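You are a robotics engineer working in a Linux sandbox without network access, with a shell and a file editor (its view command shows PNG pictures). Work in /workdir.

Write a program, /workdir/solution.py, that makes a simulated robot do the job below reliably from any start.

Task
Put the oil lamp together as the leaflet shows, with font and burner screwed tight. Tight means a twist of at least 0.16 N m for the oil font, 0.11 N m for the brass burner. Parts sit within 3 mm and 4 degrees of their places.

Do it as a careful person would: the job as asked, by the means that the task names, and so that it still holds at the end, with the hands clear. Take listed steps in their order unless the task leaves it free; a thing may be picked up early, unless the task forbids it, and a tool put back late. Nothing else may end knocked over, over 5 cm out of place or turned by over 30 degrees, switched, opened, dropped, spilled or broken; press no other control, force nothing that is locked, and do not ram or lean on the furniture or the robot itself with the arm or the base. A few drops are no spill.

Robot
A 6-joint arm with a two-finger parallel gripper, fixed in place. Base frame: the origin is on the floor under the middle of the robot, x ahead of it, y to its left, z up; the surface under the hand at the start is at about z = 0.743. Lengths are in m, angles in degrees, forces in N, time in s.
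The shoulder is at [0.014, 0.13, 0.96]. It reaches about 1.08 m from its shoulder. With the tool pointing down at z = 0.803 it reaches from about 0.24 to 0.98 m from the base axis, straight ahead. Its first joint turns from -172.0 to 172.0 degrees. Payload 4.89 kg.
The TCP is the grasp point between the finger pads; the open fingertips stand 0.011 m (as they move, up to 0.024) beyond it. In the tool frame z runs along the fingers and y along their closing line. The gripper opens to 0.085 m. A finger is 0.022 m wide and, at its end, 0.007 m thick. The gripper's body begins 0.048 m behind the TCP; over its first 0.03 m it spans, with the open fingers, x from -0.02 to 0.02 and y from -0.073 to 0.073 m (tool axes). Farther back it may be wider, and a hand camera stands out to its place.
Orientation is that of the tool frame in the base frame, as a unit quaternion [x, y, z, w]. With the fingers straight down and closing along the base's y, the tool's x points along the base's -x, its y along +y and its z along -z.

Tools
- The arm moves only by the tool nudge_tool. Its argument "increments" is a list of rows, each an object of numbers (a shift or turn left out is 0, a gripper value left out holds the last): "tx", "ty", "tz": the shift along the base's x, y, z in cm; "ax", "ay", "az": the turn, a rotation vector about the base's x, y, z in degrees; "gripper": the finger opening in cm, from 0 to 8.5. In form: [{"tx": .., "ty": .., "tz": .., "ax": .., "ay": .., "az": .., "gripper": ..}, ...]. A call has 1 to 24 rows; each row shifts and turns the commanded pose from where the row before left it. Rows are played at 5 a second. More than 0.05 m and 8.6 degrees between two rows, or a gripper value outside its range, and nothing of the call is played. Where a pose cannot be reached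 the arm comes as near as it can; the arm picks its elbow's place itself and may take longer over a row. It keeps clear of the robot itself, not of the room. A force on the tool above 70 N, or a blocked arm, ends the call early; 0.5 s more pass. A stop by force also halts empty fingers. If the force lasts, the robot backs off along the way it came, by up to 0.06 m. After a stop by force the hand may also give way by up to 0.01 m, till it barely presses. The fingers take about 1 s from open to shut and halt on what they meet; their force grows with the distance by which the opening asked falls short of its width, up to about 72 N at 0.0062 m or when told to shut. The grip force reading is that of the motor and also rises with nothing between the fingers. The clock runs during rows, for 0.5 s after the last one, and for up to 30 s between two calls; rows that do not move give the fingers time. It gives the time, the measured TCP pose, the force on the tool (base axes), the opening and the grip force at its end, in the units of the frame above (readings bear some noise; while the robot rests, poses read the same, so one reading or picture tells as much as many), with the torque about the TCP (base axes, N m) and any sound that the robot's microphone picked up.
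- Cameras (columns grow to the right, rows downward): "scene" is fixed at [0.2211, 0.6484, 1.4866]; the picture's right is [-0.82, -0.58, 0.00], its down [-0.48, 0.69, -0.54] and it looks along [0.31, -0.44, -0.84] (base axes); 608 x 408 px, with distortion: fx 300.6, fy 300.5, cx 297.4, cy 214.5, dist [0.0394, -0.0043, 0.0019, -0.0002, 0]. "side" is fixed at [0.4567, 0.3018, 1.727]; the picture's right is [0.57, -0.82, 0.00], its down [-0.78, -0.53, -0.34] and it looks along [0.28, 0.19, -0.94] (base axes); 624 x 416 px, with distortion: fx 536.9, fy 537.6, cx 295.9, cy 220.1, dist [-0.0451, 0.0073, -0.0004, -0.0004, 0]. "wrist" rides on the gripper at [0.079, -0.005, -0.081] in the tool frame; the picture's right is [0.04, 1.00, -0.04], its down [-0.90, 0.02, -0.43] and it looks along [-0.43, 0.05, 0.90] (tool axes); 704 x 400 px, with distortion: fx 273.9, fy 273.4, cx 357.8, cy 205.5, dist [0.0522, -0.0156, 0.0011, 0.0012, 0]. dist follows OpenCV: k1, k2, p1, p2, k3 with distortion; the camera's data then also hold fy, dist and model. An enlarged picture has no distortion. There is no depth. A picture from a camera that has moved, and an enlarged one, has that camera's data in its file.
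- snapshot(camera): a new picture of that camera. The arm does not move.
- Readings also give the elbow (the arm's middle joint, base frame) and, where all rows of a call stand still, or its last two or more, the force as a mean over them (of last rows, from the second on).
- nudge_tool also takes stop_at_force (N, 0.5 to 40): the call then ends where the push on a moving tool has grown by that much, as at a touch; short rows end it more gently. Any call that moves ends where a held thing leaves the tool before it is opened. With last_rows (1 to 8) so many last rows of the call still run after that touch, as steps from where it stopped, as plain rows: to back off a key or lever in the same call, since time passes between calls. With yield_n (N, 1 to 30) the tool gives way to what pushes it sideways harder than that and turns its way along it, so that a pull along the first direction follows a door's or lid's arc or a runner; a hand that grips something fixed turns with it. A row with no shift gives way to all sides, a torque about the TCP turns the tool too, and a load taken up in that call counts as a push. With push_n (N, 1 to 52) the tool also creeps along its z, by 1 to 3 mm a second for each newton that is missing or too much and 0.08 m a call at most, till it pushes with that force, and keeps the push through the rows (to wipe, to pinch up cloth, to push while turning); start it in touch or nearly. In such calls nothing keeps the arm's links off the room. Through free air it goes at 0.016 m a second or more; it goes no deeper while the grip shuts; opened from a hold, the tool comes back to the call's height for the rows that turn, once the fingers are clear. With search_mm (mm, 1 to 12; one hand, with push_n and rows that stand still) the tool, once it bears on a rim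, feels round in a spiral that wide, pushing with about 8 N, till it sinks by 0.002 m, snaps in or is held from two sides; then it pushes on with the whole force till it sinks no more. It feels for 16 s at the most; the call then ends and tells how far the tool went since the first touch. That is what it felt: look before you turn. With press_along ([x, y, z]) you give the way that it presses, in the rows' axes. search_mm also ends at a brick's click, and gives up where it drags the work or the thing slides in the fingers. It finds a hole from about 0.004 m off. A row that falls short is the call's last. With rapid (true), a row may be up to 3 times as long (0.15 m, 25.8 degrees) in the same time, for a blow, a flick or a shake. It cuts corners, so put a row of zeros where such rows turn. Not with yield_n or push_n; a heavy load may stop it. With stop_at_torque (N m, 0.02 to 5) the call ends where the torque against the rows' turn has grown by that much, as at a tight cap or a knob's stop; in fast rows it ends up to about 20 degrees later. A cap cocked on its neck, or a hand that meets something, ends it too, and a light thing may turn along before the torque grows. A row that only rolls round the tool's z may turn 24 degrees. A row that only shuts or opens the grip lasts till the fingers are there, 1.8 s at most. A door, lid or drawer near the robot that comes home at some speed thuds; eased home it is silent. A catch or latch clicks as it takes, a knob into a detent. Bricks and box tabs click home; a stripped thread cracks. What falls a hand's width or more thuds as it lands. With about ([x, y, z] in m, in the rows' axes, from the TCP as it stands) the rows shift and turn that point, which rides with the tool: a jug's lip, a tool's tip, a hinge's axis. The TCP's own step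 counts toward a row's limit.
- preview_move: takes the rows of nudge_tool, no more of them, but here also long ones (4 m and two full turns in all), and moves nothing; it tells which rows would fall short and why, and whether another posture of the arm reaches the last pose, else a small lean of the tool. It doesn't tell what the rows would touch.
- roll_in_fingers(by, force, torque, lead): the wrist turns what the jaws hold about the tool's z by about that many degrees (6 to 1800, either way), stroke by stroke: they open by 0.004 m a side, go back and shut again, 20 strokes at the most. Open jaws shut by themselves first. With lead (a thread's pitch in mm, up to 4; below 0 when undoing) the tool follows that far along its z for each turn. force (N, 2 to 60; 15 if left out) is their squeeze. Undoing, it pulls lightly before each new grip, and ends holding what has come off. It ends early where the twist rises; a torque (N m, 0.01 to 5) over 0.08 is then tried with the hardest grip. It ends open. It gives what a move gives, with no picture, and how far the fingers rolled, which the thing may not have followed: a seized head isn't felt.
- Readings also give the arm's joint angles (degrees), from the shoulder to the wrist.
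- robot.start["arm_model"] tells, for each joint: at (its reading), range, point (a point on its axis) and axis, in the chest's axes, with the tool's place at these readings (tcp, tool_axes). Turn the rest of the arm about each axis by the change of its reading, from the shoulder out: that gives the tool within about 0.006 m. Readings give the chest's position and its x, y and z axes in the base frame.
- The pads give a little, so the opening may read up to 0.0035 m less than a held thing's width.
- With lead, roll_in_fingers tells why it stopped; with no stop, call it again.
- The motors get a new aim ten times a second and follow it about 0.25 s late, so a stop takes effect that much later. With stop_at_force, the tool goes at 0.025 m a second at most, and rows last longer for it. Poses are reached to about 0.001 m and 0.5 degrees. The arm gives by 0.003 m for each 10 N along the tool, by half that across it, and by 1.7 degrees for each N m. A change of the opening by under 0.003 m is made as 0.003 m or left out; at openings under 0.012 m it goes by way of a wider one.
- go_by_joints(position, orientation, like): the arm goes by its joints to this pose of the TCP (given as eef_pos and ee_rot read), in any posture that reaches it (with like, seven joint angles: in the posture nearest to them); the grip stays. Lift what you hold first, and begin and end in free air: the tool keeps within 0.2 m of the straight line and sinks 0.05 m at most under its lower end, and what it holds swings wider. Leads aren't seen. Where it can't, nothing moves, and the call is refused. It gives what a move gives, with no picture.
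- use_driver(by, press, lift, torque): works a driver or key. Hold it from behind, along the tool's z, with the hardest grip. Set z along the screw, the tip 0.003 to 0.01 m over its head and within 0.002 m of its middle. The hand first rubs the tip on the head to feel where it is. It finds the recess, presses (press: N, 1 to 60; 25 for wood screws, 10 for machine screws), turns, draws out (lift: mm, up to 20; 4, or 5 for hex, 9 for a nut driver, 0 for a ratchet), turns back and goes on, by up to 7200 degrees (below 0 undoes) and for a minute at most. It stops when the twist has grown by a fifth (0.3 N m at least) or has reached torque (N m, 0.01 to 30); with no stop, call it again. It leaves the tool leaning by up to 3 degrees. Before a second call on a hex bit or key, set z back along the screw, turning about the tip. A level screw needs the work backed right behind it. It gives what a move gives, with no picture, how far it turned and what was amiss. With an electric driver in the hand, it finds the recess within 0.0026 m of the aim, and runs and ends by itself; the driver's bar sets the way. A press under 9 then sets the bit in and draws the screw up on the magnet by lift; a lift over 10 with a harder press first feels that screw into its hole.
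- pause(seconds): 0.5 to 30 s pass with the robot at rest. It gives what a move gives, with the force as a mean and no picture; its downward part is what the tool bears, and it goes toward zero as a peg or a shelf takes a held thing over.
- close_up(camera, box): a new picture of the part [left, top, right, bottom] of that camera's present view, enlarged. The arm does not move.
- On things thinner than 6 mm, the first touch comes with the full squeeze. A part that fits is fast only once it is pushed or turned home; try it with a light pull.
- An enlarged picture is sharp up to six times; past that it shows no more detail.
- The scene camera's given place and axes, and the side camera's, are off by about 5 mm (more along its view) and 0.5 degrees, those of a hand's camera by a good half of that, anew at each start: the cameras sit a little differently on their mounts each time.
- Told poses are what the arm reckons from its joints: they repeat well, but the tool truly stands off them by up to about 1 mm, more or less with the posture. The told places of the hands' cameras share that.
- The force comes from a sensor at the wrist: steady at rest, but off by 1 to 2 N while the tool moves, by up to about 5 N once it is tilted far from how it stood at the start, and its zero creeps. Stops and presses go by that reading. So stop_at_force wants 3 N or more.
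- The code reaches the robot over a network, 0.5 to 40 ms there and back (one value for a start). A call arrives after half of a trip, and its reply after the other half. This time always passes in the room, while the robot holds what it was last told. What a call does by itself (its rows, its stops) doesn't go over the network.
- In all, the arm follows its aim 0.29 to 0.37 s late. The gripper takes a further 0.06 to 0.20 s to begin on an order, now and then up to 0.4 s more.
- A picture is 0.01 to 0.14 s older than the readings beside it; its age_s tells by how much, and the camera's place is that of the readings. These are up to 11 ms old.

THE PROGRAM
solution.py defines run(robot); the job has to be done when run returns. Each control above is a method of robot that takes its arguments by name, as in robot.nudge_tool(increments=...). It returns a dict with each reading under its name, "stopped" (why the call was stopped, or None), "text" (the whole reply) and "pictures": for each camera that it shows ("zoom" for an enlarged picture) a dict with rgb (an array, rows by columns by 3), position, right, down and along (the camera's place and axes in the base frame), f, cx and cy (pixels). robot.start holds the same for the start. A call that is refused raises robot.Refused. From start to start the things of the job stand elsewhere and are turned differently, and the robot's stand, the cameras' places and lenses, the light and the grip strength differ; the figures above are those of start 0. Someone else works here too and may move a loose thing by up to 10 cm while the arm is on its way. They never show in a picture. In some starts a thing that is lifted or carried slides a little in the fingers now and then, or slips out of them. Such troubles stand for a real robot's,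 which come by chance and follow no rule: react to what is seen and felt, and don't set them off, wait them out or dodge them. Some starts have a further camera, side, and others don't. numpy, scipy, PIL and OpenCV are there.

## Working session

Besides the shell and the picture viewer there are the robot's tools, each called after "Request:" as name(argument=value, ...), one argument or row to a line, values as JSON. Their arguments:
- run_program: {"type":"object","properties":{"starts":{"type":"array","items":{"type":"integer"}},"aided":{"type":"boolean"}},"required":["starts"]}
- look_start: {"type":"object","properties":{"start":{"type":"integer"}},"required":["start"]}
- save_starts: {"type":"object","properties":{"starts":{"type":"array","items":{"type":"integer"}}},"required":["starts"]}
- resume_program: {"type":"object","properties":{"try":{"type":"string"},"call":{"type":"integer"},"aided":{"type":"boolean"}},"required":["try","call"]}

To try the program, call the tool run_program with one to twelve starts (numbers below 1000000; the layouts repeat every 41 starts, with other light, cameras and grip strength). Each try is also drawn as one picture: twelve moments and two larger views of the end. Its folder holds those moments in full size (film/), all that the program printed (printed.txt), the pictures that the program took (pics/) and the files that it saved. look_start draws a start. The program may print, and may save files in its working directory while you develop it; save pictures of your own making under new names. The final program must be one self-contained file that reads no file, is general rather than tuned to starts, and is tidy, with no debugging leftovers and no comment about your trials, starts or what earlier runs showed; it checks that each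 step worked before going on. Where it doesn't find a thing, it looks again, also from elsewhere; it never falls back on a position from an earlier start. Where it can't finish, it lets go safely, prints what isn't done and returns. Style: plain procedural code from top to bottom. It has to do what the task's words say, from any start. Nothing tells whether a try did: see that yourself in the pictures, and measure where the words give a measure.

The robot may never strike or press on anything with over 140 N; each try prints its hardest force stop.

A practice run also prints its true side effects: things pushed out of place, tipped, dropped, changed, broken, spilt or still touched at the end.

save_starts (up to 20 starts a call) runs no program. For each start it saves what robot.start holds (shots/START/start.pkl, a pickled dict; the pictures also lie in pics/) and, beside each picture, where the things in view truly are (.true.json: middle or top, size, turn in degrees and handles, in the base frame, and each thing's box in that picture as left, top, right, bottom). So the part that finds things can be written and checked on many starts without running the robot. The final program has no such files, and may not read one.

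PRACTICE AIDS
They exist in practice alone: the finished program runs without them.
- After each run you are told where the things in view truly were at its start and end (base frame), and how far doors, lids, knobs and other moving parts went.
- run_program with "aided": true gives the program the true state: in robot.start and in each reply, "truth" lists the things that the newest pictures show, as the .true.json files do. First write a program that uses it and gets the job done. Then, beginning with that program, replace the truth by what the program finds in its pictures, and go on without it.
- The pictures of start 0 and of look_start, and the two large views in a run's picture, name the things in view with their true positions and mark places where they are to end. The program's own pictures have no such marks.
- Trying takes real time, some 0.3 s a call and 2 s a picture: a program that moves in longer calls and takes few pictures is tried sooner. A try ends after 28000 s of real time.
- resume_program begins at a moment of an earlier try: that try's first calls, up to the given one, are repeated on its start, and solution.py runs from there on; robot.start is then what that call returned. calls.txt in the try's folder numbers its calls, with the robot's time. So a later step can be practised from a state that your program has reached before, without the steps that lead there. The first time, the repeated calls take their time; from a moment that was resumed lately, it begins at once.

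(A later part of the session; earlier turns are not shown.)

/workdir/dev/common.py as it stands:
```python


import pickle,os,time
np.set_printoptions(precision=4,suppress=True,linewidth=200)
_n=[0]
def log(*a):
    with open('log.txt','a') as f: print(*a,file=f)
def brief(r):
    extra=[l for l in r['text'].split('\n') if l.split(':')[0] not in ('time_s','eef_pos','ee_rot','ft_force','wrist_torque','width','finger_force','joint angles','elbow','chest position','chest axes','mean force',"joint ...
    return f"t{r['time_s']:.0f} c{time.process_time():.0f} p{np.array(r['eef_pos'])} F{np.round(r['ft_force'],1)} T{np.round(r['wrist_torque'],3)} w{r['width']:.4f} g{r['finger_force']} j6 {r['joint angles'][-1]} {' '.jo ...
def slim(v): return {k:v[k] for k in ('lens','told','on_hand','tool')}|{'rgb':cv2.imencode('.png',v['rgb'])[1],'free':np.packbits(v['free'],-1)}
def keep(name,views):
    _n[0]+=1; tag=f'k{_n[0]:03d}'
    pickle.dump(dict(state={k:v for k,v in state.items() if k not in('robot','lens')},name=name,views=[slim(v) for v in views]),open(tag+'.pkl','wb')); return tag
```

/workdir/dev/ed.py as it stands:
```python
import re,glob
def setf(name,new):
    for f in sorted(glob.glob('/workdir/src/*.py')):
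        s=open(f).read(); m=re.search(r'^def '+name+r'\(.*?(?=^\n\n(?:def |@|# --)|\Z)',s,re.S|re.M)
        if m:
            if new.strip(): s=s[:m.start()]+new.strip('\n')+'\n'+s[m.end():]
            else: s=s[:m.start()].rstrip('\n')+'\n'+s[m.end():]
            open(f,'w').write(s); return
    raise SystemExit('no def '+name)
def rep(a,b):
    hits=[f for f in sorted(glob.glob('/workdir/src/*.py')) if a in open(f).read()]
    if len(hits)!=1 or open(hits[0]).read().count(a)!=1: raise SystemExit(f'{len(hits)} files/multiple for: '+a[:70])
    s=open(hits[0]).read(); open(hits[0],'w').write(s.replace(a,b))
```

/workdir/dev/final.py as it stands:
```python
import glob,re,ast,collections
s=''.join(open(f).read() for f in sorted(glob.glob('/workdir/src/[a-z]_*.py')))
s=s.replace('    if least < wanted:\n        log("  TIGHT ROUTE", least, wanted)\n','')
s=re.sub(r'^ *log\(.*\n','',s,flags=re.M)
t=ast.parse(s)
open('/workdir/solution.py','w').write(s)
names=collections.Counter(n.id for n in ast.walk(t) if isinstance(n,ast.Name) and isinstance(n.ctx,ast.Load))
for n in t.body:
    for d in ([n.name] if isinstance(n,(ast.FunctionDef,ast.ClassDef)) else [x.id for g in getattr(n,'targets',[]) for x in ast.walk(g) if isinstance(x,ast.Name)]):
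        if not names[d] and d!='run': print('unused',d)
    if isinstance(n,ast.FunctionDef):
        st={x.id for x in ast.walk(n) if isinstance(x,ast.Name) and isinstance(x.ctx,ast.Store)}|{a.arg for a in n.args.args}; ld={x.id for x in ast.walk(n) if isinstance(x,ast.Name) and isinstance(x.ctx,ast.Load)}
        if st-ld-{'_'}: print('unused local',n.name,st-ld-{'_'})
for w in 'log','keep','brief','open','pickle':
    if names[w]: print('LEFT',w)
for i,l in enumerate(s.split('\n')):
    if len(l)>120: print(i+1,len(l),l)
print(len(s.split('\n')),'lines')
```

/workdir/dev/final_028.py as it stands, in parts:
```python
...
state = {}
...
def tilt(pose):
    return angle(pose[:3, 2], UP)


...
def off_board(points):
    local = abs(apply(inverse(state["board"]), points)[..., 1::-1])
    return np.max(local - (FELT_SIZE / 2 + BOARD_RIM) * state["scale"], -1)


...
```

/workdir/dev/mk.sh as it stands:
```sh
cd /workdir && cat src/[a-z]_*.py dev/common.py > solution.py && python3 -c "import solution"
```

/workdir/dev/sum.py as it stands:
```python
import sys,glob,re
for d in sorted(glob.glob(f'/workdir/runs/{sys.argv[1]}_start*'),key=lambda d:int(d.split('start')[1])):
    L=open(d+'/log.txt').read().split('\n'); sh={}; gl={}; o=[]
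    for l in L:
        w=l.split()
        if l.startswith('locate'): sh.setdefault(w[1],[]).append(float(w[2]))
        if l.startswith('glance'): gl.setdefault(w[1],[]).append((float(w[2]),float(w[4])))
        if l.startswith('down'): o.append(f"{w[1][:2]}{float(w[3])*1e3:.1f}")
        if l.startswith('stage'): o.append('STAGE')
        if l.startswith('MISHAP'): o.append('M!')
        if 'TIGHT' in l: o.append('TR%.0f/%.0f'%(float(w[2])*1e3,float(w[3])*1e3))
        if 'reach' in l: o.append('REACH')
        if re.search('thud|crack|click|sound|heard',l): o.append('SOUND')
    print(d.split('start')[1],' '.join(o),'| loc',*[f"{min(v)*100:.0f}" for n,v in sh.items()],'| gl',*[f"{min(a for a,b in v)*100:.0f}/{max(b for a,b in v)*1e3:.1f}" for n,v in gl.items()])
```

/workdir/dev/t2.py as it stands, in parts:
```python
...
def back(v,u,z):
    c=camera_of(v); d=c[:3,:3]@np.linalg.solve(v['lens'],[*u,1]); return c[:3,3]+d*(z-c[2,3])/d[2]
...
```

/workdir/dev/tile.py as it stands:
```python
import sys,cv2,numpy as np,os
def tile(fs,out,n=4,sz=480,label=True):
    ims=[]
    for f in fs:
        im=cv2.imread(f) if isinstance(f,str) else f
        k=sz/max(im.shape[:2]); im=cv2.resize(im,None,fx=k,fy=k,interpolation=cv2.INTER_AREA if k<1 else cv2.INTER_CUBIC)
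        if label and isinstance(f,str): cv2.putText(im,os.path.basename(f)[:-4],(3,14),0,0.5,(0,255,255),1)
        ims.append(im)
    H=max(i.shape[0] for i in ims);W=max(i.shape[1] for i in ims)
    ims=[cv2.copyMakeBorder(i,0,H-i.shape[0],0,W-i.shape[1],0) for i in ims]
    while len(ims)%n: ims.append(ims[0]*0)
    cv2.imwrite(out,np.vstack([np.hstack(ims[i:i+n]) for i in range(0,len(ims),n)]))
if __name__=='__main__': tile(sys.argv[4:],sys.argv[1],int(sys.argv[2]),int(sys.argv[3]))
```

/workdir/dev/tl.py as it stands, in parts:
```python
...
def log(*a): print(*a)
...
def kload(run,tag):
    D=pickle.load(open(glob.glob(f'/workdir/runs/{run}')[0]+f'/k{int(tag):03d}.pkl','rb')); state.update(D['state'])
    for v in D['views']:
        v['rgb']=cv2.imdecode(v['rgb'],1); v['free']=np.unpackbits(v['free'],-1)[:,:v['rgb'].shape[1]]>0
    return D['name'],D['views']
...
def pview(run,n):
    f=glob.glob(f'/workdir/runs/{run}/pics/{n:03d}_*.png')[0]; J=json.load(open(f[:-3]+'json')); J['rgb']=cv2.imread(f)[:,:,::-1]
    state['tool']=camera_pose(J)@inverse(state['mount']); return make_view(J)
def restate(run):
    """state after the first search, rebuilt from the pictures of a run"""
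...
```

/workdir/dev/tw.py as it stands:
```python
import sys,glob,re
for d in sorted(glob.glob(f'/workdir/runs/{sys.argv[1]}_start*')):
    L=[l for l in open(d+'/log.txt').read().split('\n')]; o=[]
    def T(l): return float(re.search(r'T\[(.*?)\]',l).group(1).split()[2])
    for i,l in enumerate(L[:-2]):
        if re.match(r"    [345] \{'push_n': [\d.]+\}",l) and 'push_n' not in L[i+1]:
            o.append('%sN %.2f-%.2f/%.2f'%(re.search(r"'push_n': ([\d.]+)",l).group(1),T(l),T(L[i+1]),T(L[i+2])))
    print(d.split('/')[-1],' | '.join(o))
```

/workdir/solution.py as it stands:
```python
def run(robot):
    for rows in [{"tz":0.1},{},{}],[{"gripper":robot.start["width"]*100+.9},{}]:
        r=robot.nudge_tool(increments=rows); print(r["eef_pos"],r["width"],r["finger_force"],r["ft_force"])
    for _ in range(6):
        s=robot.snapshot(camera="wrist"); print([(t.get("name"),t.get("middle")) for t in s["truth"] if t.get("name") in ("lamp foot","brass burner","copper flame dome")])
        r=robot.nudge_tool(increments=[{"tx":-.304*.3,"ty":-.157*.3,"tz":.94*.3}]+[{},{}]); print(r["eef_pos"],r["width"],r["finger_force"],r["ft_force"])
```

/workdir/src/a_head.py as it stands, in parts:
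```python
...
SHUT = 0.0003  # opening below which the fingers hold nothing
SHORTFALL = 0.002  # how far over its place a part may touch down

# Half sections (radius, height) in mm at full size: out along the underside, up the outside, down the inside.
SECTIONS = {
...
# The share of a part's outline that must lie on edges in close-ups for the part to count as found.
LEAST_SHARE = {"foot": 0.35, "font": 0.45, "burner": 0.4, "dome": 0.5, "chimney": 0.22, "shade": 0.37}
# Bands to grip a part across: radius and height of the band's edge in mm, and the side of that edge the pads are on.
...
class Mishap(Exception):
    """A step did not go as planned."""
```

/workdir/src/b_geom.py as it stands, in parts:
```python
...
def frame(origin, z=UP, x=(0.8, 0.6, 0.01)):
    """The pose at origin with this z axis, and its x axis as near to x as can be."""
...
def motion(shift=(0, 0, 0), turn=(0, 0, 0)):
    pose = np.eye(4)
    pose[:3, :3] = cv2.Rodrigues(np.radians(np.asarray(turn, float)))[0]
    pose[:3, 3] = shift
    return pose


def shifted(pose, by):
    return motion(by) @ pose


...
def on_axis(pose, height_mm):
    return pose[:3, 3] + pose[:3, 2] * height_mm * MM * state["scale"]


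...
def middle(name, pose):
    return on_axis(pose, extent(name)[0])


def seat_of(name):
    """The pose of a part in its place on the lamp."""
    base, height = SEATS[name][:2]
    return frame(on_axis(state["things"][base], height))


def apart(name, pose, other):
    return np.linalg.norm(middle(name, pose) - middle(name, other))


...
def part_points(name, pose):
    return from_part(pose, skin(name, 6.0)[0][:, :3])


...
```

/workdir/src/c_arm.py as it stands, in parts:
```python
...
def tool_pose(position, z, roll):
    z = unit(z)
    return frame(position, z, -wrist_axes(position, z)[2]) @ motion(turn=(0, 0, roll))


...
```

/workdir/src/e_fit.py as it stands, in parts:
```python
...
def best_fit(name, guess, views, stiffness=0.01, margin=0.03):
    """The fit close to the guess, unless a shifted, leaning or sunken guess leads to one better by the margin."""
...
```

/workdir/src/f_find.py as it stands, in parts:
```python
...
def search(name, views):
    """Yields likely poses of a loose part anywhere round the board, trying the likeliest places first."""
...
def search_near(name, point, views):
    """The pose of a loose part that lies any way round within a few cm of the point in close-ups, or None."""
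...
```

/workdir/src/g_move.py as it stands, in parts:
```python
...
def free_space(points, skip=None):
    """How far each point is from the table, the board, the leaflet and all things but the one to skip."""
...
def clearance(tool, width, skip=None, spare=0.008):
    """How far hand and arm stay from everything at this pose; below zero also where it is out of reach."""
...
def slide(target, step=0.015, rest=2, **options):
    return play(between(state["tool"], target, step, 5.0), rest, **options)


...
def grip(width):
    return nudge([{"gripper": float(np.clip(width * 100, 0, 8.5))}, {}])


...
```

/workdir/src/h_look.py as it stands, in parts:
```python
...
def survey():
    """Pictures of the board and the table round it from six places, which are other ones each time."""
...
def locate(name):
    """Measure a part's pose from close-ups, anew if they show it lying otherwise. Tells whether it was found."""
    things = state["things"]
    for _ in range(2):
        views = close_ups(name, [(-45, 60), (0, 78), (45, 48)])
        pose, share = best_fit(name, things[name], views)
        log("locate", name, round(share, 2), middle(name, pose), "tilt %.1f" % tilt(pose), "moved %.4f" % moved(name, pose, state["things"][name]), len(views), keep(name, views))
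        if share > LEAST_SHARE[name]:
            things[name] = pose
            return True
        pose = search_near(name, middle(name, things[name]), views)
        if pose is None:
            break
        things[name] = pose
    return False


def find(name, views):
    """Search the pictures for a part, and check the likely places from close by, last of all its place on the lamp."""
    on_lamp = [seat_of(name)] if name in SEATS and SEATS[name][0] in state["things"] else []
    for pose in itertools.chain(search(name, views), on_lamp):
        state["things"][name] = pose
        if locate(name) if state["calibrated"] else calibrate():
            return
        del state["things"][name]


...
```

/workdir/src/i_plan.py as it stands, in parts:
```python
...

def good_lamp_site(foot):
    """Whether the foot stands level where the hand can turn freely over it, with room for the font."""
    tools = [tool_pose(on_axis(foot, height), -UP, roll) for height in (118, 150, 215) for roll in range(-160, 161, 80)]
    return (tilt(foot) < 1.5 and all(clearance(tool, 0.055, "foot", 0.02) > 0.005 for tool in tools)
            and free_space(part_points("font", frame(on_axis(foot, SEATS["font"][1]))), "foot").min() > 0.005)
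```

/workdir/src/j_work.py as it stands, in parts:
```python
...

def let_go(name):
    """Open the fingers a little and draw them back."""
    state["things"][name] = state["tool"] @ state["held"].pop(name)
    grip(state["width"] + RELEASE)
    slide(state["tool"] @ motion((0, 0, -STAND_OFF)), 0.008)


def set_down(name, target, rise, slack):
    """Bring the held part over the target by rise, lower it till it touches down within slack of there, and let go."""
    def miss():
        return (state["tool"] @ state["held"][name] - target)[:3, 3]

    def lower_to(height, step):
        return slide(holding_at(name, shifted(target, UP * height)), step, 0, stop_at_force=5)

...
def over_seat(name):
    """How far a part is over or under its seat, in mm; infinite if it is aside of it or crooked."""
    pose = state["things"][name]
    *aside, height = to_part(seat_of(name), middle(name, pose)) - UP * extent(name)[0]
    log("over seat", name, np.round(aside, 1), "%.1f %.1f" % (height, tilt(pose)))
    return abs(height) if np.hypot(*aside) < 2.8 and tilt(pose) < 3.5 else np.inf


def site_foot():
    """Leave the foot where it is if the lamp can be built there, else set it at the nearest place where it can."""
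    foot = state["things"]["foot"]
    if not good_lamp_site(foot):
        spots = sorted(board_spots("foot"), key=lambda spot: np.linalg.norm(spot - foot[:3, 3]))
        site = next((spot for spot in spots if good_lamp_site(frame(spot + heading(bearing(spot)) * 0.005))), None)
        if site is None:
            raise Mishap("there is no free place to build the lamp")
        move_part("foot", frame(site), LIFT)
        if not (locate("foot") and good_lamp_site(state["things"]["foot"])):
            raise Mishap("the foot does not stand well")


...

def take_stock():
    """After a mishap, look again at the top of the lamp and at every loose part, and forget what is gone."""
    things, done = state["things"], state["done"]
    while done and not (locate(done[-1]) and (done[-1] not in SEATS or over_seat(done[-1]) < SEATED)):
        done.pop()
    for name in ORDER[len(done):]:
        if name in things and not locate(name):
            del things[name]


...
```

View /tmp/a.png

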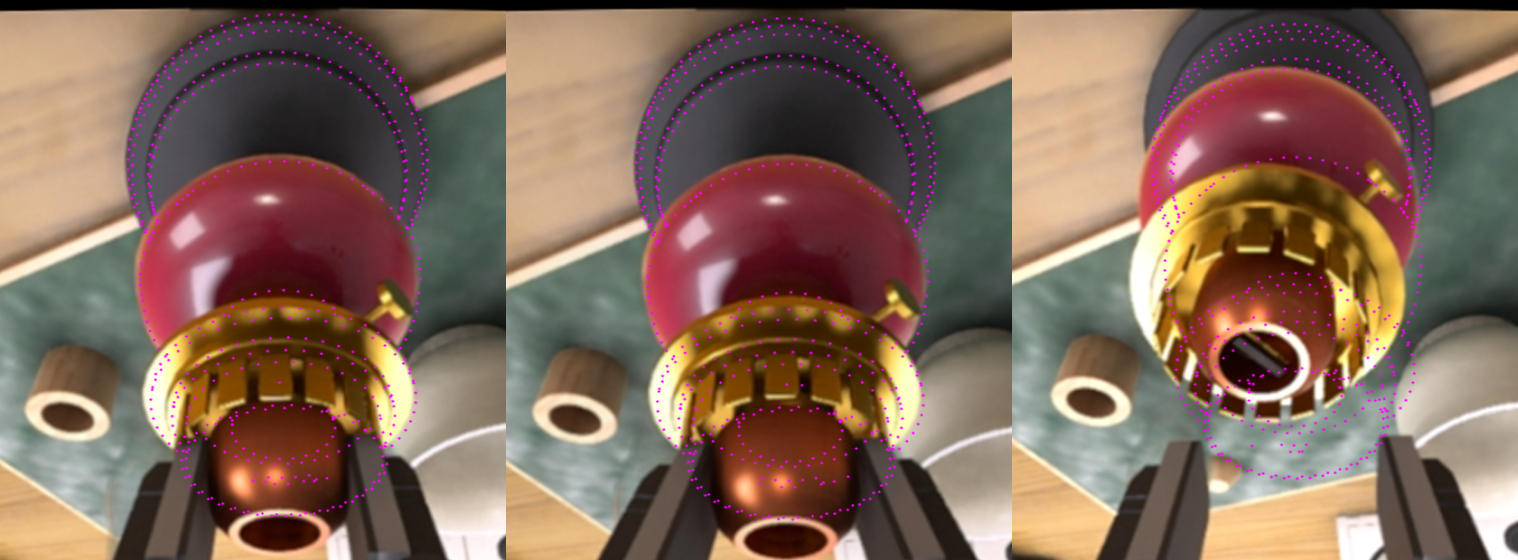

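Request:
resume_program(
  try="029_start428733",
  call=229,
  aided=true,
)

```text
start 428733: the program ran to its end; ended at 568 s after 14 calls; force stops 0; side effects: none; picture: runs/032_start428733/film.png
truly, at the start (base frame, m): lamp foot middle [0.668, 0.389, 0.766], turned 84.0 degrees; copper flame dome middle [0.949, 0.436, 0.754], turned 15.0 degrees; glass chimney middle [0.847, 0.393, 0.804], turned -48.0 degrees; tulip shade middle [0.723, 0.525, 0.78], turned -121.0 degrees; oil font middle [0.535, 0.563, 0.775], turned -108.0 degrees; brass burner middle [0.828, 0.265, 0.773], turned 163.0 degrees
truly, at the end (base frame, m): lamp foot middle [0.668, 0.389, 0.766], turned 74.0 degrees; copper flame dome middle [0.668, 0.389, 0.868], turned -15.0 degrees; glass chimney middle [0.847, 0.393, 0.804], turned -48.0 degrees; tulip shade middle [0.723, 0.525, 0.78], turned -121.0 degrees; oil font middle [0.668, 0.389, 0.81], turned -41.0 degrees; brass burner middle [0.665, 0.39, 0.844], turned -109.0 degrees; lamp parts board middle [0.751, 0.47, 0.755], turned -42.0 degrees; brown gift box left front ear middle [0.735, 0.187, 0.542], turned to -0.0 degrees (shut 90.0, open 0.0)
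truly, parts that move: brown gift box left front ear turns from 90 (shut) to 0 (open) degrees: -0 at the start, -0 to -0 on the way, -0 at the end
[0.6634, 0.3854, 0.8932] 0.0308 62.2 [0.7, 1.1, -0.5]
[0.6636, 0.3855, 0.8922] 0.0408 0.1 [0.9, 0.8, -2.4]
[('lamp foot', None), ('copper flame dome', None), ('brass burner', None)]
[0.6617, 0.385, 0.8974] 0.0397 0.1 [0.5, 0.7, 2.6]
[('lamp foot', None), ('copper flame dome', None), ('brass burner', None)]
[0.6613, 0.384, 0.8993] 0.0397 0.1 [0.5, 0.5, 0.9]
[('lamp foot', None), ('copper flame dome', None), ('brass burner', None)]
[0.6597, 0.3838, 0.9024] 0.0397 0.0 [0.1, 0.6, 0.3]
[('lamp foot', None), ('copper flame dome', None), ('brass burner', None)]
[0.6595, 0.3839, 0.9044] 0.0397 0.0 [0.2, 0.3, 0.6]
[('lamp foot', None), ('copper flame dome', None), ('brass burner', None)]
[0.658, 0.3834, 0.9076] 0.0397 0.0 [0.3, 0.4, 0.5]
[('lamp foot', None), ('copper flame dome', None), ('brass burner', None)]
[0.6577, 0.3825, 0.9108] 0.0397 0.1 [0.4, 0.4, 0.6]
```

```bash
cd /workdir && cp dev/final_028.py solution.py && cat > /tmp/d13.py <<'E'
exec(open('/workdir/dev/tl.py').read())
o={}
for d in sorted(glob.glob('/workdir/runs/01[6-9]_*')+glob.glob('/workdir/runs/020_*')):
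    L=open(d+'/log.txt').read().split('\n'); r=os.path.basename(d)
    k=[l for l in L if l.startswith('locate')][0].split()[-1][1:]; kload(r,k); f=state['things']['foot']
    o[int(r.split('start')[1])%41]=(round(off_board(f[:3,3])*1e3),round(tilt(f)))
    P=[l.split("'")[1] for l in L if l.startswith('plan dome') and "'" in l]; D=[l.split()[3] for l in L if l.startswith('down dome')]
    if P and not P[-1].startswith('pitch 0'): print(r,P[-1],D[-1:])
print(sorted((v,k) for k,v in o.items()))
E
python3 /tmp/d13.py; grep "^calibrate" runs/026_start527175/log.txt | awk '{print $2}' | sort -n | uniq -c | tr '\n' ';'; grep -n "def set_down" -A36 src/j_work.py | tail -16
```

```text
016_start6 pitch 10 lean 12 roll 28 ['-0.0058']
016_start7 pitch 10 lean 10 roll -25 ['-0.0067']
017_start12 pitch 10 lean 10 roll 24 ['-0.0056']
017_start15 pitch 10 lean 10 roll -72 ['-0.0060']
018_start16 pitch 10 lean 10 roll -22 ['-0.0063']
018_start22 pitch 20 lean 20 roll 4 ['-0.0041']
018_start24 pitch 10 lean 10 roll 9 ['-0.0074']
018_start28 pitch 30 lean 16 roll 9 ['-0.0057']
018_start37 pitch 20 lean 20 roll -33 ['-0.0018']
020_start69 pitch 30 lean 17 roll 12 ['-0.0024']
020_start80 pitch 10 lean 14 roll 18 ['-0.0057']
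020_start81 pitch 10 lean 10 roll 3 ['-0.0069']
[((-126, 0), 22), ((-125, 0), 36), ((-123, 0), 14), ((-122, 0), 7), ((-122, 0), 25), ((-120, 0), 29), ((-120, 0), 40), ((-117, 0), 13), ((-117, 0), 18), ((-116, 0), 21), ((-114, 0), 16), ((-114, 0), 20), ((-112, 0), 30), ((-108, 0), 33), ((-106, 0), 23), ((-100, 0), 5), ((-98, 0), 12), ((-96, 0), 15), ((-95, 0), 38), ((-91, 0), 8), ((-90, 0), 31), ((-89, 0), 32), ((-78, 0), 35), ((-75, 0), 6), ((-62, 0), 17), ((-59, 0), 19), ((-41, 0), 39), ((-37, 0), 10), ((-34, 0), 24), ((-32, 0), 28), ((-29, 0), 9), ((-20, 0), 26), ((-18, 0), 34), ((-11, 0), 3), ((-11, 0), 37), ((-9, 0), 4), ((-9, 0), 27), ((7, 7), 11)]
      1 0.04;      7 0.05;      3 0.06;      3 0.31;      6 0.32;      1 0.33;66-        if miss()[2] > slack and np.hypot(*miss()[:2]) < 0.002:
67-            nudge([{}] * 5, push_n=6, search_mm=3, press_along=[0, 0, -1])
68-        if miss()[2] <= slack:
69-            if name == "dome":
70-                slide(shifted(state["tool"], UP * 0.001))
71-            return let_go(name)
72-        slide(shifted(state["tool"], UP * 0.005))
73-    raise Mishap(f"the {name} does not go down to its place")
74-
75-
76-def move_part(name, target, rise):
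77-    """Take a part to the target. Where no one grasp does that, set it down handier first and take it anew."""
78-    for _ in range(MOST_STOPOVERS + 1):
79-        choices = picks(name, state["things"][name])
80-        pick = best_pick(name, choices, target, rise)
81-        log("plan", name, len(choices), pick and ("pitch %.0f lean %.0f roll %.0f" % (angle(pick[0][:3, 2], -state["things"][name][:3, 2]), angle(pick[0][:3, 2], -UP), roll_of(pick[0])), pick[1:]), keep("plan", []))
```

```bash
cd /workdir && cp -r src src_bak028 && cat > /tmp/e.py <<'E'
exec(open('/workdir/dev/ed.py').read())
rep('''            if name == "dome":
                slide(shifted(state["tool"], UP * 0.001))
''','')
setf('let_go','''def let_go(name):
    """Rise till the fingers have room to open, if they bear on something; then open them a little and draw back."""
    def room(rise):
        tool = shifted(state["tool"], UP * rise)
        return min(clearance(tool, state["width"] + more, spare=0) for more in np.arange(0, RELEASE, MM))

    rise = next((rise for rise in np.arange(0, 0.012, 0.0005) if room(rise) > 0.001), 0)
    log("  rise", name, rise, round(room(0), 4))
    if rise:
        slide(shifted(state["tool"], UP * rise), 0.002)
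    state["things"][name] = state["tool"] @ state["held"].pop(name)
    grip(state["width"] + RELEASE)
    slide(state["tool"] @ motion((0, 0, -STAND_OFF)), 0.008)
''')
setf('good_lamp_site','''def good_lamp_site(foot):
    """Whether the foot stands level, away from the board's edge, with room for the font and for the hand to turn."""
    tools = [tool_pose(on_axis(foot, height), -UP, roll) for height in (118, 150, 215) for roll in range(-160, 161, 80)]
    return (tilt(foot) < LEVEL and abs(off_board(foot[:3, 3])) > 0.025
            and all(clearance(tool, 0.055, "foot", 0.02) > 0.005 for tool in tools)
            and free_space(part_points("font", frame(on_axis(foot, SEATS["font"][1]))), "foot").min() > 0.005)
''')
rep('SHORTFALL = 0.002  # how far over its place a part may touch down\n','SHORTFALL = 0.002  # how far over its place a part may touch down\nLEVEL = 1.5  # how many degrees the foot may lean\n')
rep('{"foot": 0.35,','{"foot": 0.25,')
rep('''def apart(name, pose, other):''','''def note_pose(name, pose):
    """Note where a part is. The parts that are fitted on the foot go with it."""
    state["things"][name] = pose
    if name == "foot":
        for fitted in state["done"][1:]:
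            state["things"][fitted] = seat_of(fitted)


def apart(name, pose, other):''')
rep('''            things[name] = pose
            return True''','''            note_pose(name, pose)
            return True''')
rep('''            break
        things[name] = pose
''','''            break
        note_pose(name, pose)
''')
rep('''        state["things"][name] = pose
        if locate(name) if''','''        note_pose(name, pose)
        if locate(name) if''')
setf('take_stock','''def still_right(name):
    """Look whether a part of the lamp is still as it should be."""
    return locate(name) and (tilt(state["things"][name]) < LEVEL if name == "foot" else over_seat(name) < SEATED)


def find_lamp():
    """Find the half-built lamp again, by its foot."""
    things = state["things"]
    if not ("foot" in things and locate("foot")):
        things.pop("foot", None)
        find("foot", survey())
    if not ("foot" in things and locate("foot")):
        raise Mishap("the lamp is nowhere to be seen")


def take_stock():
    """After a mishap, look again at the lamp and at every loose part, and forget what is gone."""
    things, done = state["things"], state["done"]
    if done and not ("foot" in things and still_right(done[-1])):
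        find_lamp()
        while done and not still_right(done[-1]):
            if done[-1] in SCREWED:
                raise Mishap(f"the {done[-1]} is no longer as it was screwed on")
            done.pop()
    for name in ORDER[len(done):]:
        if name in things and not locate(name):
            del things[name]
''')
E
python3 /tmp/e.py; cat > /tmp/d14.py <<'E'
exec(open('/workdir/dev/tl.py').read())
R='029_start428733'; restate(R); T=state['things']; state['width']=.05; state['done']=['foot','font','burner']; f0=T['foot']
V=[pview(R,n) for n in (287,289,291)]
for d in (0,0,0),(.015,0,0),(-.02,.02,0),(0,-.04,0):
    note_pose('foot',shifted(f0,d)); p,s=best_fit('foot',T['foot'],V); print(d,s,middle('foot',p),tilt(p))
    q=search_near('foot',middle('foot',T['foot']),V)
    if q is not None: note_pose('foot',q); p,s=best_fit('foot',q,V); print('   ',s,middle('foot',p),tilt(p))
note_pose('foot',shifted(f0,(.05,.05,0))); del T['foot']; state['width']=.085
for p in search('foot',[pview(R,n) for n in range(333,345,2)]): print(middle('foot',p),tilt(p)); break
E
time python3 /tmp/d14.py
```

```text
(0, 0, 0) 0.3447718939032962 [0.6553 0.3815 0.7664] 8.912441627707778
  near foot 0.34 0.26 True
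    0.4055825748222047 [0.6552 0.3815 0.7665] 9.04788412951683
(0.015, 0, 0) 0.0957804066309604 [0.6715 0.3895 0.7625] 6.213863866802094
  near foot 0.18 0.21 True
(-0.02, 0.02, 0) 0.1321936563603544 [0.6587 0.3937 0.7658] 0.6065748187442314
  near foot 0.3 0.22 True
    0.4080803475682885 [0.6552 0.3815 0.7665] 9.03878577475791
(0, -0.04, 0) 0.10089554412772223 [0.6712 0.3569 0.7639] 27.558250359979137
  near foot 0.24 0.24 True
  candidate foot 0.28 [0.6552 0.3803 0.7639] 10 0.2
[0.6552 0.3803 0.7639] 9.860309748608042
real	2m13.592s
user	1m59.557s
sys	0m4.327s
```

```bash
cd /workdir && python3 dev/final.py && sh dev/mk.sh && rm -rf runs/026_start527175 && python3 -c "print([s%41 for s in (428733,88850,436554,260548,36594,99861,433702,466321)])"
```

```text
1419 lines
[37, 3, 27, 34, 22, 26, 4, 28]
```

Request:
run_program(
  starts=[428733,88850,436554,260548,36594,99861,433702,466321],
)

```text
start 428733: the program ran to its end; ended at 1020 s after 376 calls; force stops 0; side effects: none; picture: runs/033_start428733/film.png
truly, at the start (base frame, m): lamp foot middle [0.668, 0.389, 0.766], turned 84.0 degrees; copper flame dome middle [0.949, 0.436, 0.754], turned 15.0 degrees; glass chimney middle [0.847, 0.393, 0.804], turned -48.0 degrees; tulip shade middle [0.723, 0.525, 0.78], turned -121.0 degrees; oil font middle [0.535, 0.563, 0.775], turned -108.0 degrees; brass burner middle [0.828, 0.265, 0.773], turned 163.0 degrees
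truly, at the end (base frame, m): lamp foot middle [0.727, 0.409, 0.766], turned 63.0 degrees; copper flame dome middle [0.727, 0.409, 0.868], turned -11.0 degrees; glass chimney middle [0.727, 0.41, 0.918], turned -52.0 degrees; tulip shade middle [0.728, 0.409, 0.894], turned -130.0 degrees; oil font middle [0.727, 0.409, 0.81], turned -33.0 degrees; brass burner middle [0.725, 0.409, 0.844], turned -82.0 degrees; lamp parts board middle [0.751, 0.47, 0.755], turned -42.0 degrees
truly, parts that move: brown gift box left front ear turns from 90 (shut) to 0 (open) degrees: -0 at the start, -0 to -0 on the way, -0 at the end; brown gift box front wall turns from 90 (shut) to 0 (open) degrees: -0 at the start, -0 to -0 on the way, -0 at the end; brown gift box right front ear turns from 90 (shut) to 0 (open) degrees: -0 at the start, -0 to -0 on the way, -0 at the end
Stopped, since the hand touched something on its way to the dome
The lamp is put together.

start 88850: the program ran to its end; ended at 781 s after 301 calls; force stops 0; side effects: none; picture: runs/033_start88850/film.png
truly, at the start (base frame, m): lamp foot middle [0.829, 0.388, 0.772], turned 5.0 degrees; copper flame dome middle [0.715, 0.277, 0.761], turned 65.0 degrees; glass chimney middle [0.522, 0.474, 0.81], turned -130.0 degrees; tulip shade middle [0.603, 0.709, 0.786], turned -35.0 degrees; oil font middle [0.49, 0.633, 0.781], turned 81.0 degrees; brass burner middle [0.652, 0.28, 0.78], turned -164.0 degrees
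truly, at the end (base frame, m): lamp foot middle [0.713, 0.477, 0.772], turned -24.0 degrees; copper flame dome middle [0.712, 0.477, 0.873], turned 85.0 degrees; glass chimney middle [0.713, 0.477, 0.922], turned -140.0 degrees; tulip shade middle [0.712, 0.477, 0.899], turned -35.0 degrees; oil font middle [0.713, 0.477, 0.816], turned 98.0 degrees; brass burner middle [0.71, 0.477, 0.849], turned -98.0 degrees; lamp parts board middle [0.644, 0.499, 0.762], turned -61.0 degrees; oil lamp leaflet middle [0.813, 0.804, 0.875], turned -54.0 degrees
The lamp is put together.

start 436554: the program ran to its end; ended at 813 s after 299 calls; force stops 0; side effects: none; picture: runs/033_start436554/film.png
truly, at the start (base frame, m): lamp foot middle [0.611, 0.54, 0.775], turned 82.0 degrees; copper flame dome middle [0.791, 0.53, 0.764], turned 111.0 degrees; glass chimney middle [0.659, 0.626, 0.813], turned 132.0 degrees; tulip shade middle [0.62, 0.805, 0.789], turned 75.0 degrees; oil font middle [0.461, 0.603, 0.778], turned -53.0 degrees; brass burner middle [0.715, 0.47, 0.783], turned -13.0 degrees; lamp parts board middle [0.661, 0.651, 0.765], turned -40.0 degrees
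truly, at the end (base frame, m): lamp foot middle [0.57, 0.652, 0.775], turned 87.0 degrees; copper flame dome middle [0.57, 0.651, 0.878], turned 128.0 degrees; glass chimney middle [0.569, 0.651, 0.928], turned 144.0 degrees; tulip shade middle [0.57, 0.652, 0.904], turned -65.0 degrees; oil font middle [0.57, 0.652, 0.82], turned -7.0 degrees; brass burner middle [0.572, 0.65, 0.853], turned 64.0 degrees; lamp parts board middle [0.661, 0.652, 0.765], turned -40.0 degrees
The lamp is put together.

start 260548: the program ran to its end; ended at 902 s after 352 calls; force stops 0; side effects: none; picture: runs/033_start260548/film.png
truly, at the start (base frame, m): lamp foot middle [0.541, 0.468, 0.763], turned -158.0 degrees; copper flame dome middle [0.752, 0.334, 0.751], turned -11.0 degrees; glass chimney middle [0.648, 0.353, 0.802], turned -74.0 degrees; tulip shade middle [0.615, 0.693, 0.778], turned 172.0 degrees; oil font middle [0.446, 0.601, 0.773], turned 80.0 degrees; brass burner middle [0.705, 0.443, 0.771], turned -122.0 degrees
truly, at the end (base frame, m): lamp foot middle [0.578, 0.504, 0.763], turned -175.0 degrees; copper flame dome middle [0.578, 0.504, 0.868], turned 5.0 degrees; glass chimney middle [0.578, 0.505, 0.919], turned -53.0 degrees; tulip shade middle [0.578, 0.505, 0.894], turned 152.0 degrees; oil font middle [0.578, 0.504, 0.809], turned -165.0 degrees; brass burner middle [0.578, 0.502, 0.843], turned 16.0 degrees; lamp parts board middle [0.624, 0.542, 0.752], turned -42.0 degrees
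Stopped, since the move was stopped in row 6: the held thing left the tool
The lamp is put together.

start 36594: the program ran to its end; ended at 916 s after 346 calls; force stops 0; side effects: none; picture: runs/033_start36594/film.png
truly, at the start (base frame, m): lamp foot middle [0.611, 0.643, 0.774], turned -44.0 degrees; copper flame dome middle [0.78, 0.648, 0.762], turned -155.0 degrees; glass chimney middle [0.53, 0.567, 0.812], turned -171.0 degrees; tulip shade middle [0.462, 0.849, 0.788], turned -65.0 degrees; oil font middle [0.459, 0.636, 0.783], turned -25.0 degrees; brass burner middle [0.69, 0.449, 0.781], turned 107.0 degrees
truly, at the end (base frame, m): lamp foot middle [0.611, 0.641, 0.774], turned -58.0 degrees; copper flame dome middle [0.611, 0.641, 0.877], turned -158.0 degrees; glass chimney middle [0.611, 0.642, 0.928], turned -171.0 degrees; tulip shade middle [0.611, 0.641, 0.904], turned -85.0 degrees; oil font middle [0.611, 0.641, 0.819], turned 66.0 degrees; brass burner middle [0.613, 0.639, 0.852], turned 50.0 degrees; lamp parts board middle [0.613, 0.642, 0.763], turned -36.0 degrees
Stopped, since the burner is not where it was
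The lamp is put together.

start 99861: the program ran to its end; ended at 947 s after 362 calls; force stops 1, the hardest at 87 N; side effects: none; picture: runs/033_start99861/film.png
truly, at the start (base frame, m): lamp foot middle [0.452, 0.457, 0.762], turned -157.0 degrees; copper flame dome middle [0.586, 0.432, 0.751], turned 28.0 degrees; glass chimney middle [0.814, 0.525, 0.754], turned 125.0 degrees; tulip shade middle [0.505, 0.709, 0.775], turned 156.0 degrees; oil font middle [0.39, 0.655, 0.771], turned -26.0 degrees; brass burner middle [0.515, 0.35, 0.769], turned 114.0 degrees; small blue t-shirt middle [0.998, 0.223, 0.764], its own corners (two of the hem, then the upper outer ends) [[1.049, 0.162, 0.734], [0.999, 0.215, 0.734], [1.049, 0.321, 0.734], [0.968, 0.133, 0.734]], the middle of its top edge [0.967, 0.304, 0.737], 21% lying open
truly, at the end (base frame, m): lamp foot middle [0.49, 0.476, 0.762], turned -162.0 degrees; copper flame dome middle [0.489, 0.476, 0.86], turned 39.0 degrees; glass chimney middle [0.49, 0.476, 0.908], turned 113.0 degrees; tulip shade middle [0.491, 0.477, 0.885], turned 122.0 degrees; oil font middle [0.49, 0.476, 0.804], turned -169.0 degrees; brass burner middle [0.49, 0.473, 0.836], turned 4.0 degrees; lamp parts board middle [0.545, 0.503, 0.752], turned -57.0 degrees
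Stopped, since the move was stopped in row 2: the force on the tool passed its limit at 87 N (the readings are from after the stop)
The lamp is put together.

start 433702: the program ran to its end; ended at 747 s after 281 calls; force stops 0; side effects: none; picture: runs/033_start433702/film.png
truly, at the start (base frame, m): lamp foot middle [0.452, 0.524, 0.78], turned 72.0 degrees; copper flame dome middle [0.576, 0.431, 0.765], turned -138.0 degrees; glass chimney middle [0.632, 0.564, 0.818], turned 107.0 degrees; tulip shade middle [0.361, 0.74, 0.794], turned -154.0 degrees; oil font middle [0.303, 0.619, 0.789], turned 25.0 degrees; brass burner middle [0.681, 0.399, 0.787], turned -102.0 degrees
truly, at the end (base frame, m): lamp foot middle [0.484, 0.576, 0.78], turned 67.0 degrees; copper flame dome middle [0.484, 0.576, 0.885], turned -133.0 degrees; glass chimney middle [0.484, 0.577, 0.935], turned 117.0 degrees; tulip shade middle [0.485, 0.576, 0.911], turned -136.0 degrees; oil font middle [0.484, 0.576, 0.825], turned 137.0 degrees; brass burner middle [0.486, 0.574, 0.859], turned 40.0 degrees; lamp parts board middle [0.53, 0.619, 0.769], turned -30.0 degrees
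truly, parts that move: brown gift box front wall turns from 90 (shut) to 0 (open) degrees: 0 at the start, 0 to 0 on the way, 0 at the end; brown gift box right front ear turns from 90 (shut) to 0 (open) degrees: -0 at the start, -0 to -0 on the way, -0 at the end; brown gift box right outer wall turns from 90 (shut) to 0 (open) degrees: -0 at the start, -0 to -0 on the way, -0 at the end; brown gift box right inner wall turns from 90 (shut) to 0 (open) degrees: 0 at the start, 0 to 0 on the way, 0 at the end
The lamp is put together.

start 466321: the program ran to its end; ended at 756 s after 285 calls; force stops 0; side effects: none; picture: runs/033_start466321/film.png
truly, at the start (base frame, m): lamp foot middle [0.66, 0.376, 0.77], turned 88.0 degrees; copper flame dome middle [0.916, 0.424, 0.755], turned 177.0 degrees; glass chimney middle [0.813, 0.244, 0.808], turned 77.0 degrees; tulip shade middle [0.789, 0.534, 0.784], turned 31.0 degrees; oil font middle [0.546, 0.547, 0.779], turned -51.0 degrees; brass burner middle [0.792, 0.353, 0.766], turned -175.0 degrees
truly, at the end (base frame, m): lamp foot middle [0.659, 0.376, 0.77], turned 88.0 degrees; copper flame dome middle [0.659, 0.376, 0.872], turned -161.0 degrees; glass chimney middle [0.659, 0.376, 0.922], turned 88.0 degrees; tulip shade middle [0.659, 0.376, 0.898], turned 25.0 degrees; oil font middle [0.659, 0.376, 0.814], turned 163.0 degrees; brass burner middle [0.662, 0.374, 0.848], turned 62.0 degrees; lamp parts board middle [0.724, 0.449, 0.759], turned -54.0 degrees
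The lamp is put together.
```

```bash
cd /workdir; ls; ls runs | tail -20; python3 dev/sum.py 033; python3 dev/tw.py 033; grep -n "MISHAP\|  rise" runs/033_start*/log.txt | head -60
```

```text
dev
dump.py
mont.py
pics
runs
shots
solution.py
src
src_bak016
src_bak020
src_bak022
src_bak028
start0
028_start99820
029_start101001
029_start16816
029_start417142
029_start423501
029_start428733
029_start466280
029_start489721
029_start799759
029_start812989
031_start428733
032_start428733
033_start260548
033_start36594
033_start428733
033_start433702
033_start436554
033_start466321
033_start88850
033_start99861
36594 fo-0.6 M! STAGE bu-3.5 bu3.9 bu1.6 do-2.1 ch-0.4 sh-0.7 | loc 51 62 5 37 43 | gl 69/1.2 6/2.3 88/1.7 61/0.9 66/2.2
88850 fo0.0 fo-0.2 bu0.3 do-5.4 ch-0.2 sh-0.3 | loc 66 71 62 35 43 57 | gl 61/0.5 72/0.8 61/0.6 92/0.8 56/1.3 66/1.7
99861 fo0.3 fo1.4 M! bu0.6 do-1.9 STAGE ch-4.8 ch0.1 sh0.1 | loc 60 64 58 78 40 45 | gl 63/0.3 72/0.5 58/0.9 93/3.0 40/11.4 69/2.0
260548 fo0.9 M! fo-0.1 bu-0.1 do-5.5 ch-0.1 TR13/13 sh-0.6 | loc 59 63 62 78 48 58 | gl 65/0.6 74/0.6 64/0.6 94/0.7 56/0.6 70/3.0
428733 fo1.1 fo0.2 bu0.5 M! do-4.8 ch-0.1 sh4.1 | loc 57 66 58 35 2 52 | gl 60/2.3 68/0.6 60/4.2 90/1.1 51/0.5 69/2.2
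433702 fo0.9 fo-0.3 bu0.3 do-5.1 ch-0.4 sh-0.9 | loc 57 64 58 71 40 46 | gl 60/2.9 71/0.7 57/0.7 89/0.7 57/0.4 72/1.2
436554 fo-0.6 fo0.5 bu0.7 do-6.8 ch4.0 TR11/12 TR7/10 sh-0.1 | loc 56 58 59 84 41 56 | gl 63/0.6 70/1.7 61/0.7 92/0.8 50/0.8 74/1.8
466321 fo1.0 bu2.1 do-3.3 ch0.8 sh3.5 | loc 58 62 53 33 38 | gl 66/0.5 54/1.5 88/1.5 53/1.0 69/3.7
033_start260548 6.1N 0.33--0.02/-0.04 | 6.1N 0.40--0.03/-0.03
033_start36594 6.4N 0.34-0.01/-0.02 | 5.8N 0.38-0.00/-0.01
033_start428733 6.1N 0.46-0.00/0.00 | 5.5N 0.42-0.01/-0.02
033_start433702 6.4N 0.62-0.02/0.00 | 6.1N 0.45-0.00/-0.02
033_start436554 6.1N 0.27--0.02/-0.01 | 6.699999999999999N 0.50--0.02/-0.03
033_start466321 6.4N 0.54--0.01/-0.04 | 6.1N 0.41-0.00/0.00
033_start88850 7.0N 0.44-0.01/-0.01 | 6.699999999999999N 0.42-0.00/0.00
runs/033_start260548/log.txt:65:  rise foot 0.0 0.029
runs/033_start260548/log.txt:83:MISHAP the move was stopped in row 6: the held thing left the tool k015
runs/033_start260548/log.txt:138:  rise font 0.0 0.0514
runs/033_start260548/log.txt:210:  rise burner 0.0 0.0257
runs/033_start260548/log.txt:282:  rise dome 0.002 -0.0006
runs/033_start260548/log.txt:307:  rise chimney 0.0 0.0734
runs/033_start260548/log.txt:336:  rise shade 0.0 0.0081
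runs/033_start36594/log.txt:73:  rise font 0.0 0.0497
runs/033_start36594/log.txt:129:MISHAP the burner is not where it was k017
runs/033_start36594/log.txt:177:  rise burner 0.0 0.0071
runs/033_start36594/log.txt:210:  rise burner 0.0 0.0123
runs/033_start36594/log.txt:279:  rise dome 0.0015 -0.0002
runs/033_start36594/log.txt:307:  rise chimney 0.0 0.0714
runs/033_start36594/log.txt:335:  rise shade 0.0 0.0076
runs/033_start428733/log.txt:111:  rise foot 0.0 0.0111
runs/033_start428733/log.txt:136:  rise font 0.0 0.0403
runs/033_start428733/log.txt:206:  rise burner 0.0 0.0283
runs/033_start428733/log.txt:260:MISHAP the hand touched something on its way to the dome k035
runs/033_start428733/log.txt:311:  rise dome 0.006 -0.0008
runs/033_start428733/log.txt:336:  rise chimney 0.0 0.0716
runs/033_start428733/log.txt:363:  rise shade 0.0 0.0073
runs/033_start433702/log.txt:68:  rise foot 0.0 0.0329
runs/033_start433702/log.txt:90:  rise font 0.0 0.051
runs/033_start433702/log.txt:157:  rise burner 0.0 0.0258
runs/033_start433702/log.txt:227:  rise dome 0.0015 -0.0006
runs/033_start433702/log.txt:251:  rise chimney 0.0 0.0735
runs/033_start433702/log.txt:276:  rise shade 0.0 0.0087
runs/033_start436554/log.txt:69:  rise foot 0.0 0.0094
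runs/033_start436554/log.txt:96:  rise font 0.0 0.0245
runs/033_start436554/log.txt:162:  rise burner 0.0 0.0251
runs/033_start436554/log.txt:233:  rise dome 0.003 -0.0008
runs/033_start436554/log.txt:265:  rise chimney 0.0 0.0727
runs/033_start436554/log.txt:296:  rise shade 0.0 0.0072
runs/033_start466321/log.txt:75:  rise font 0.0 0.0507
runs/033_start466321/log.txt:151:  rise burner 0.0 0.0268
runs/033_start466321/log.txt:222:  rise dome 0.0035 -0.0008
runs/033_start466321/log.txt:250:  rise chimney 0.0 0.0716
runs/033_start466321/log.txt:279:  rise shade 0.0 0.0099
runs/033_start88850/log.txt:76:  rise foot 0.0 0.0269
runs/033_start88850/log.txt:98:  rise font 0.0 0.0483
runs/033_start88850/log.txt:167:  rise burner 0.0 0.0249
runs/033_start88850/log.txt:236:  rise dome 0.002 -0.0006
runs/033_start88850/log.txt:266:  rise chimney 0.0 0.0701
runs/033_start88850/log.txt:296:  rise shade 0.0 0.0072
runs/033_start99861/log.txt:66:  rise foot 0.0 0.0259
runs/033_start99861/log.txt:90:  rise font 0.0 0.0491
runs/033_start99861/log.txt:129:MISHAP the move was stopped in row 2: the force on the tool passed its limit at 87 N (the readings are from after the stop) k018
runs/033_start99861/log.txt:201:  rise burner 0.0 0.0262
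runs/033_start99861/log.txt:267:  rise dome 0.0025 -0.0007
runs/033_start99861/log.txt:295:  rise chimney 0.0 0.0021
runs/033_start99861/log.txt:321:  rise chimney 0.0 0.0673
runs/033_start99861/log.txt:349:  rise shade 0.0 0.005Traceback (most recent call last):
  File "/workdir/dev/tw.py", line 7, in <module>
    o.append('%sN %.2f-%.2f/%.2f'%(re.search(r"'push_n': ([\d.]+)",l).group(1),T(l),T(L[i+1]),T(L[i+2])))
                                                                                    ~^^^^^^^^
  File "/workdir/dev/tw.py", line 4, in T
    def T(l): return float(re.search(r'T\[(.*?)\]',l).group(1).split()[2])
                           ^^^^^^^^^^^^^^^^^^^^^^^^^^^^^^^^
AttributeError: 'NoneType' object has no attribute 'group'
```

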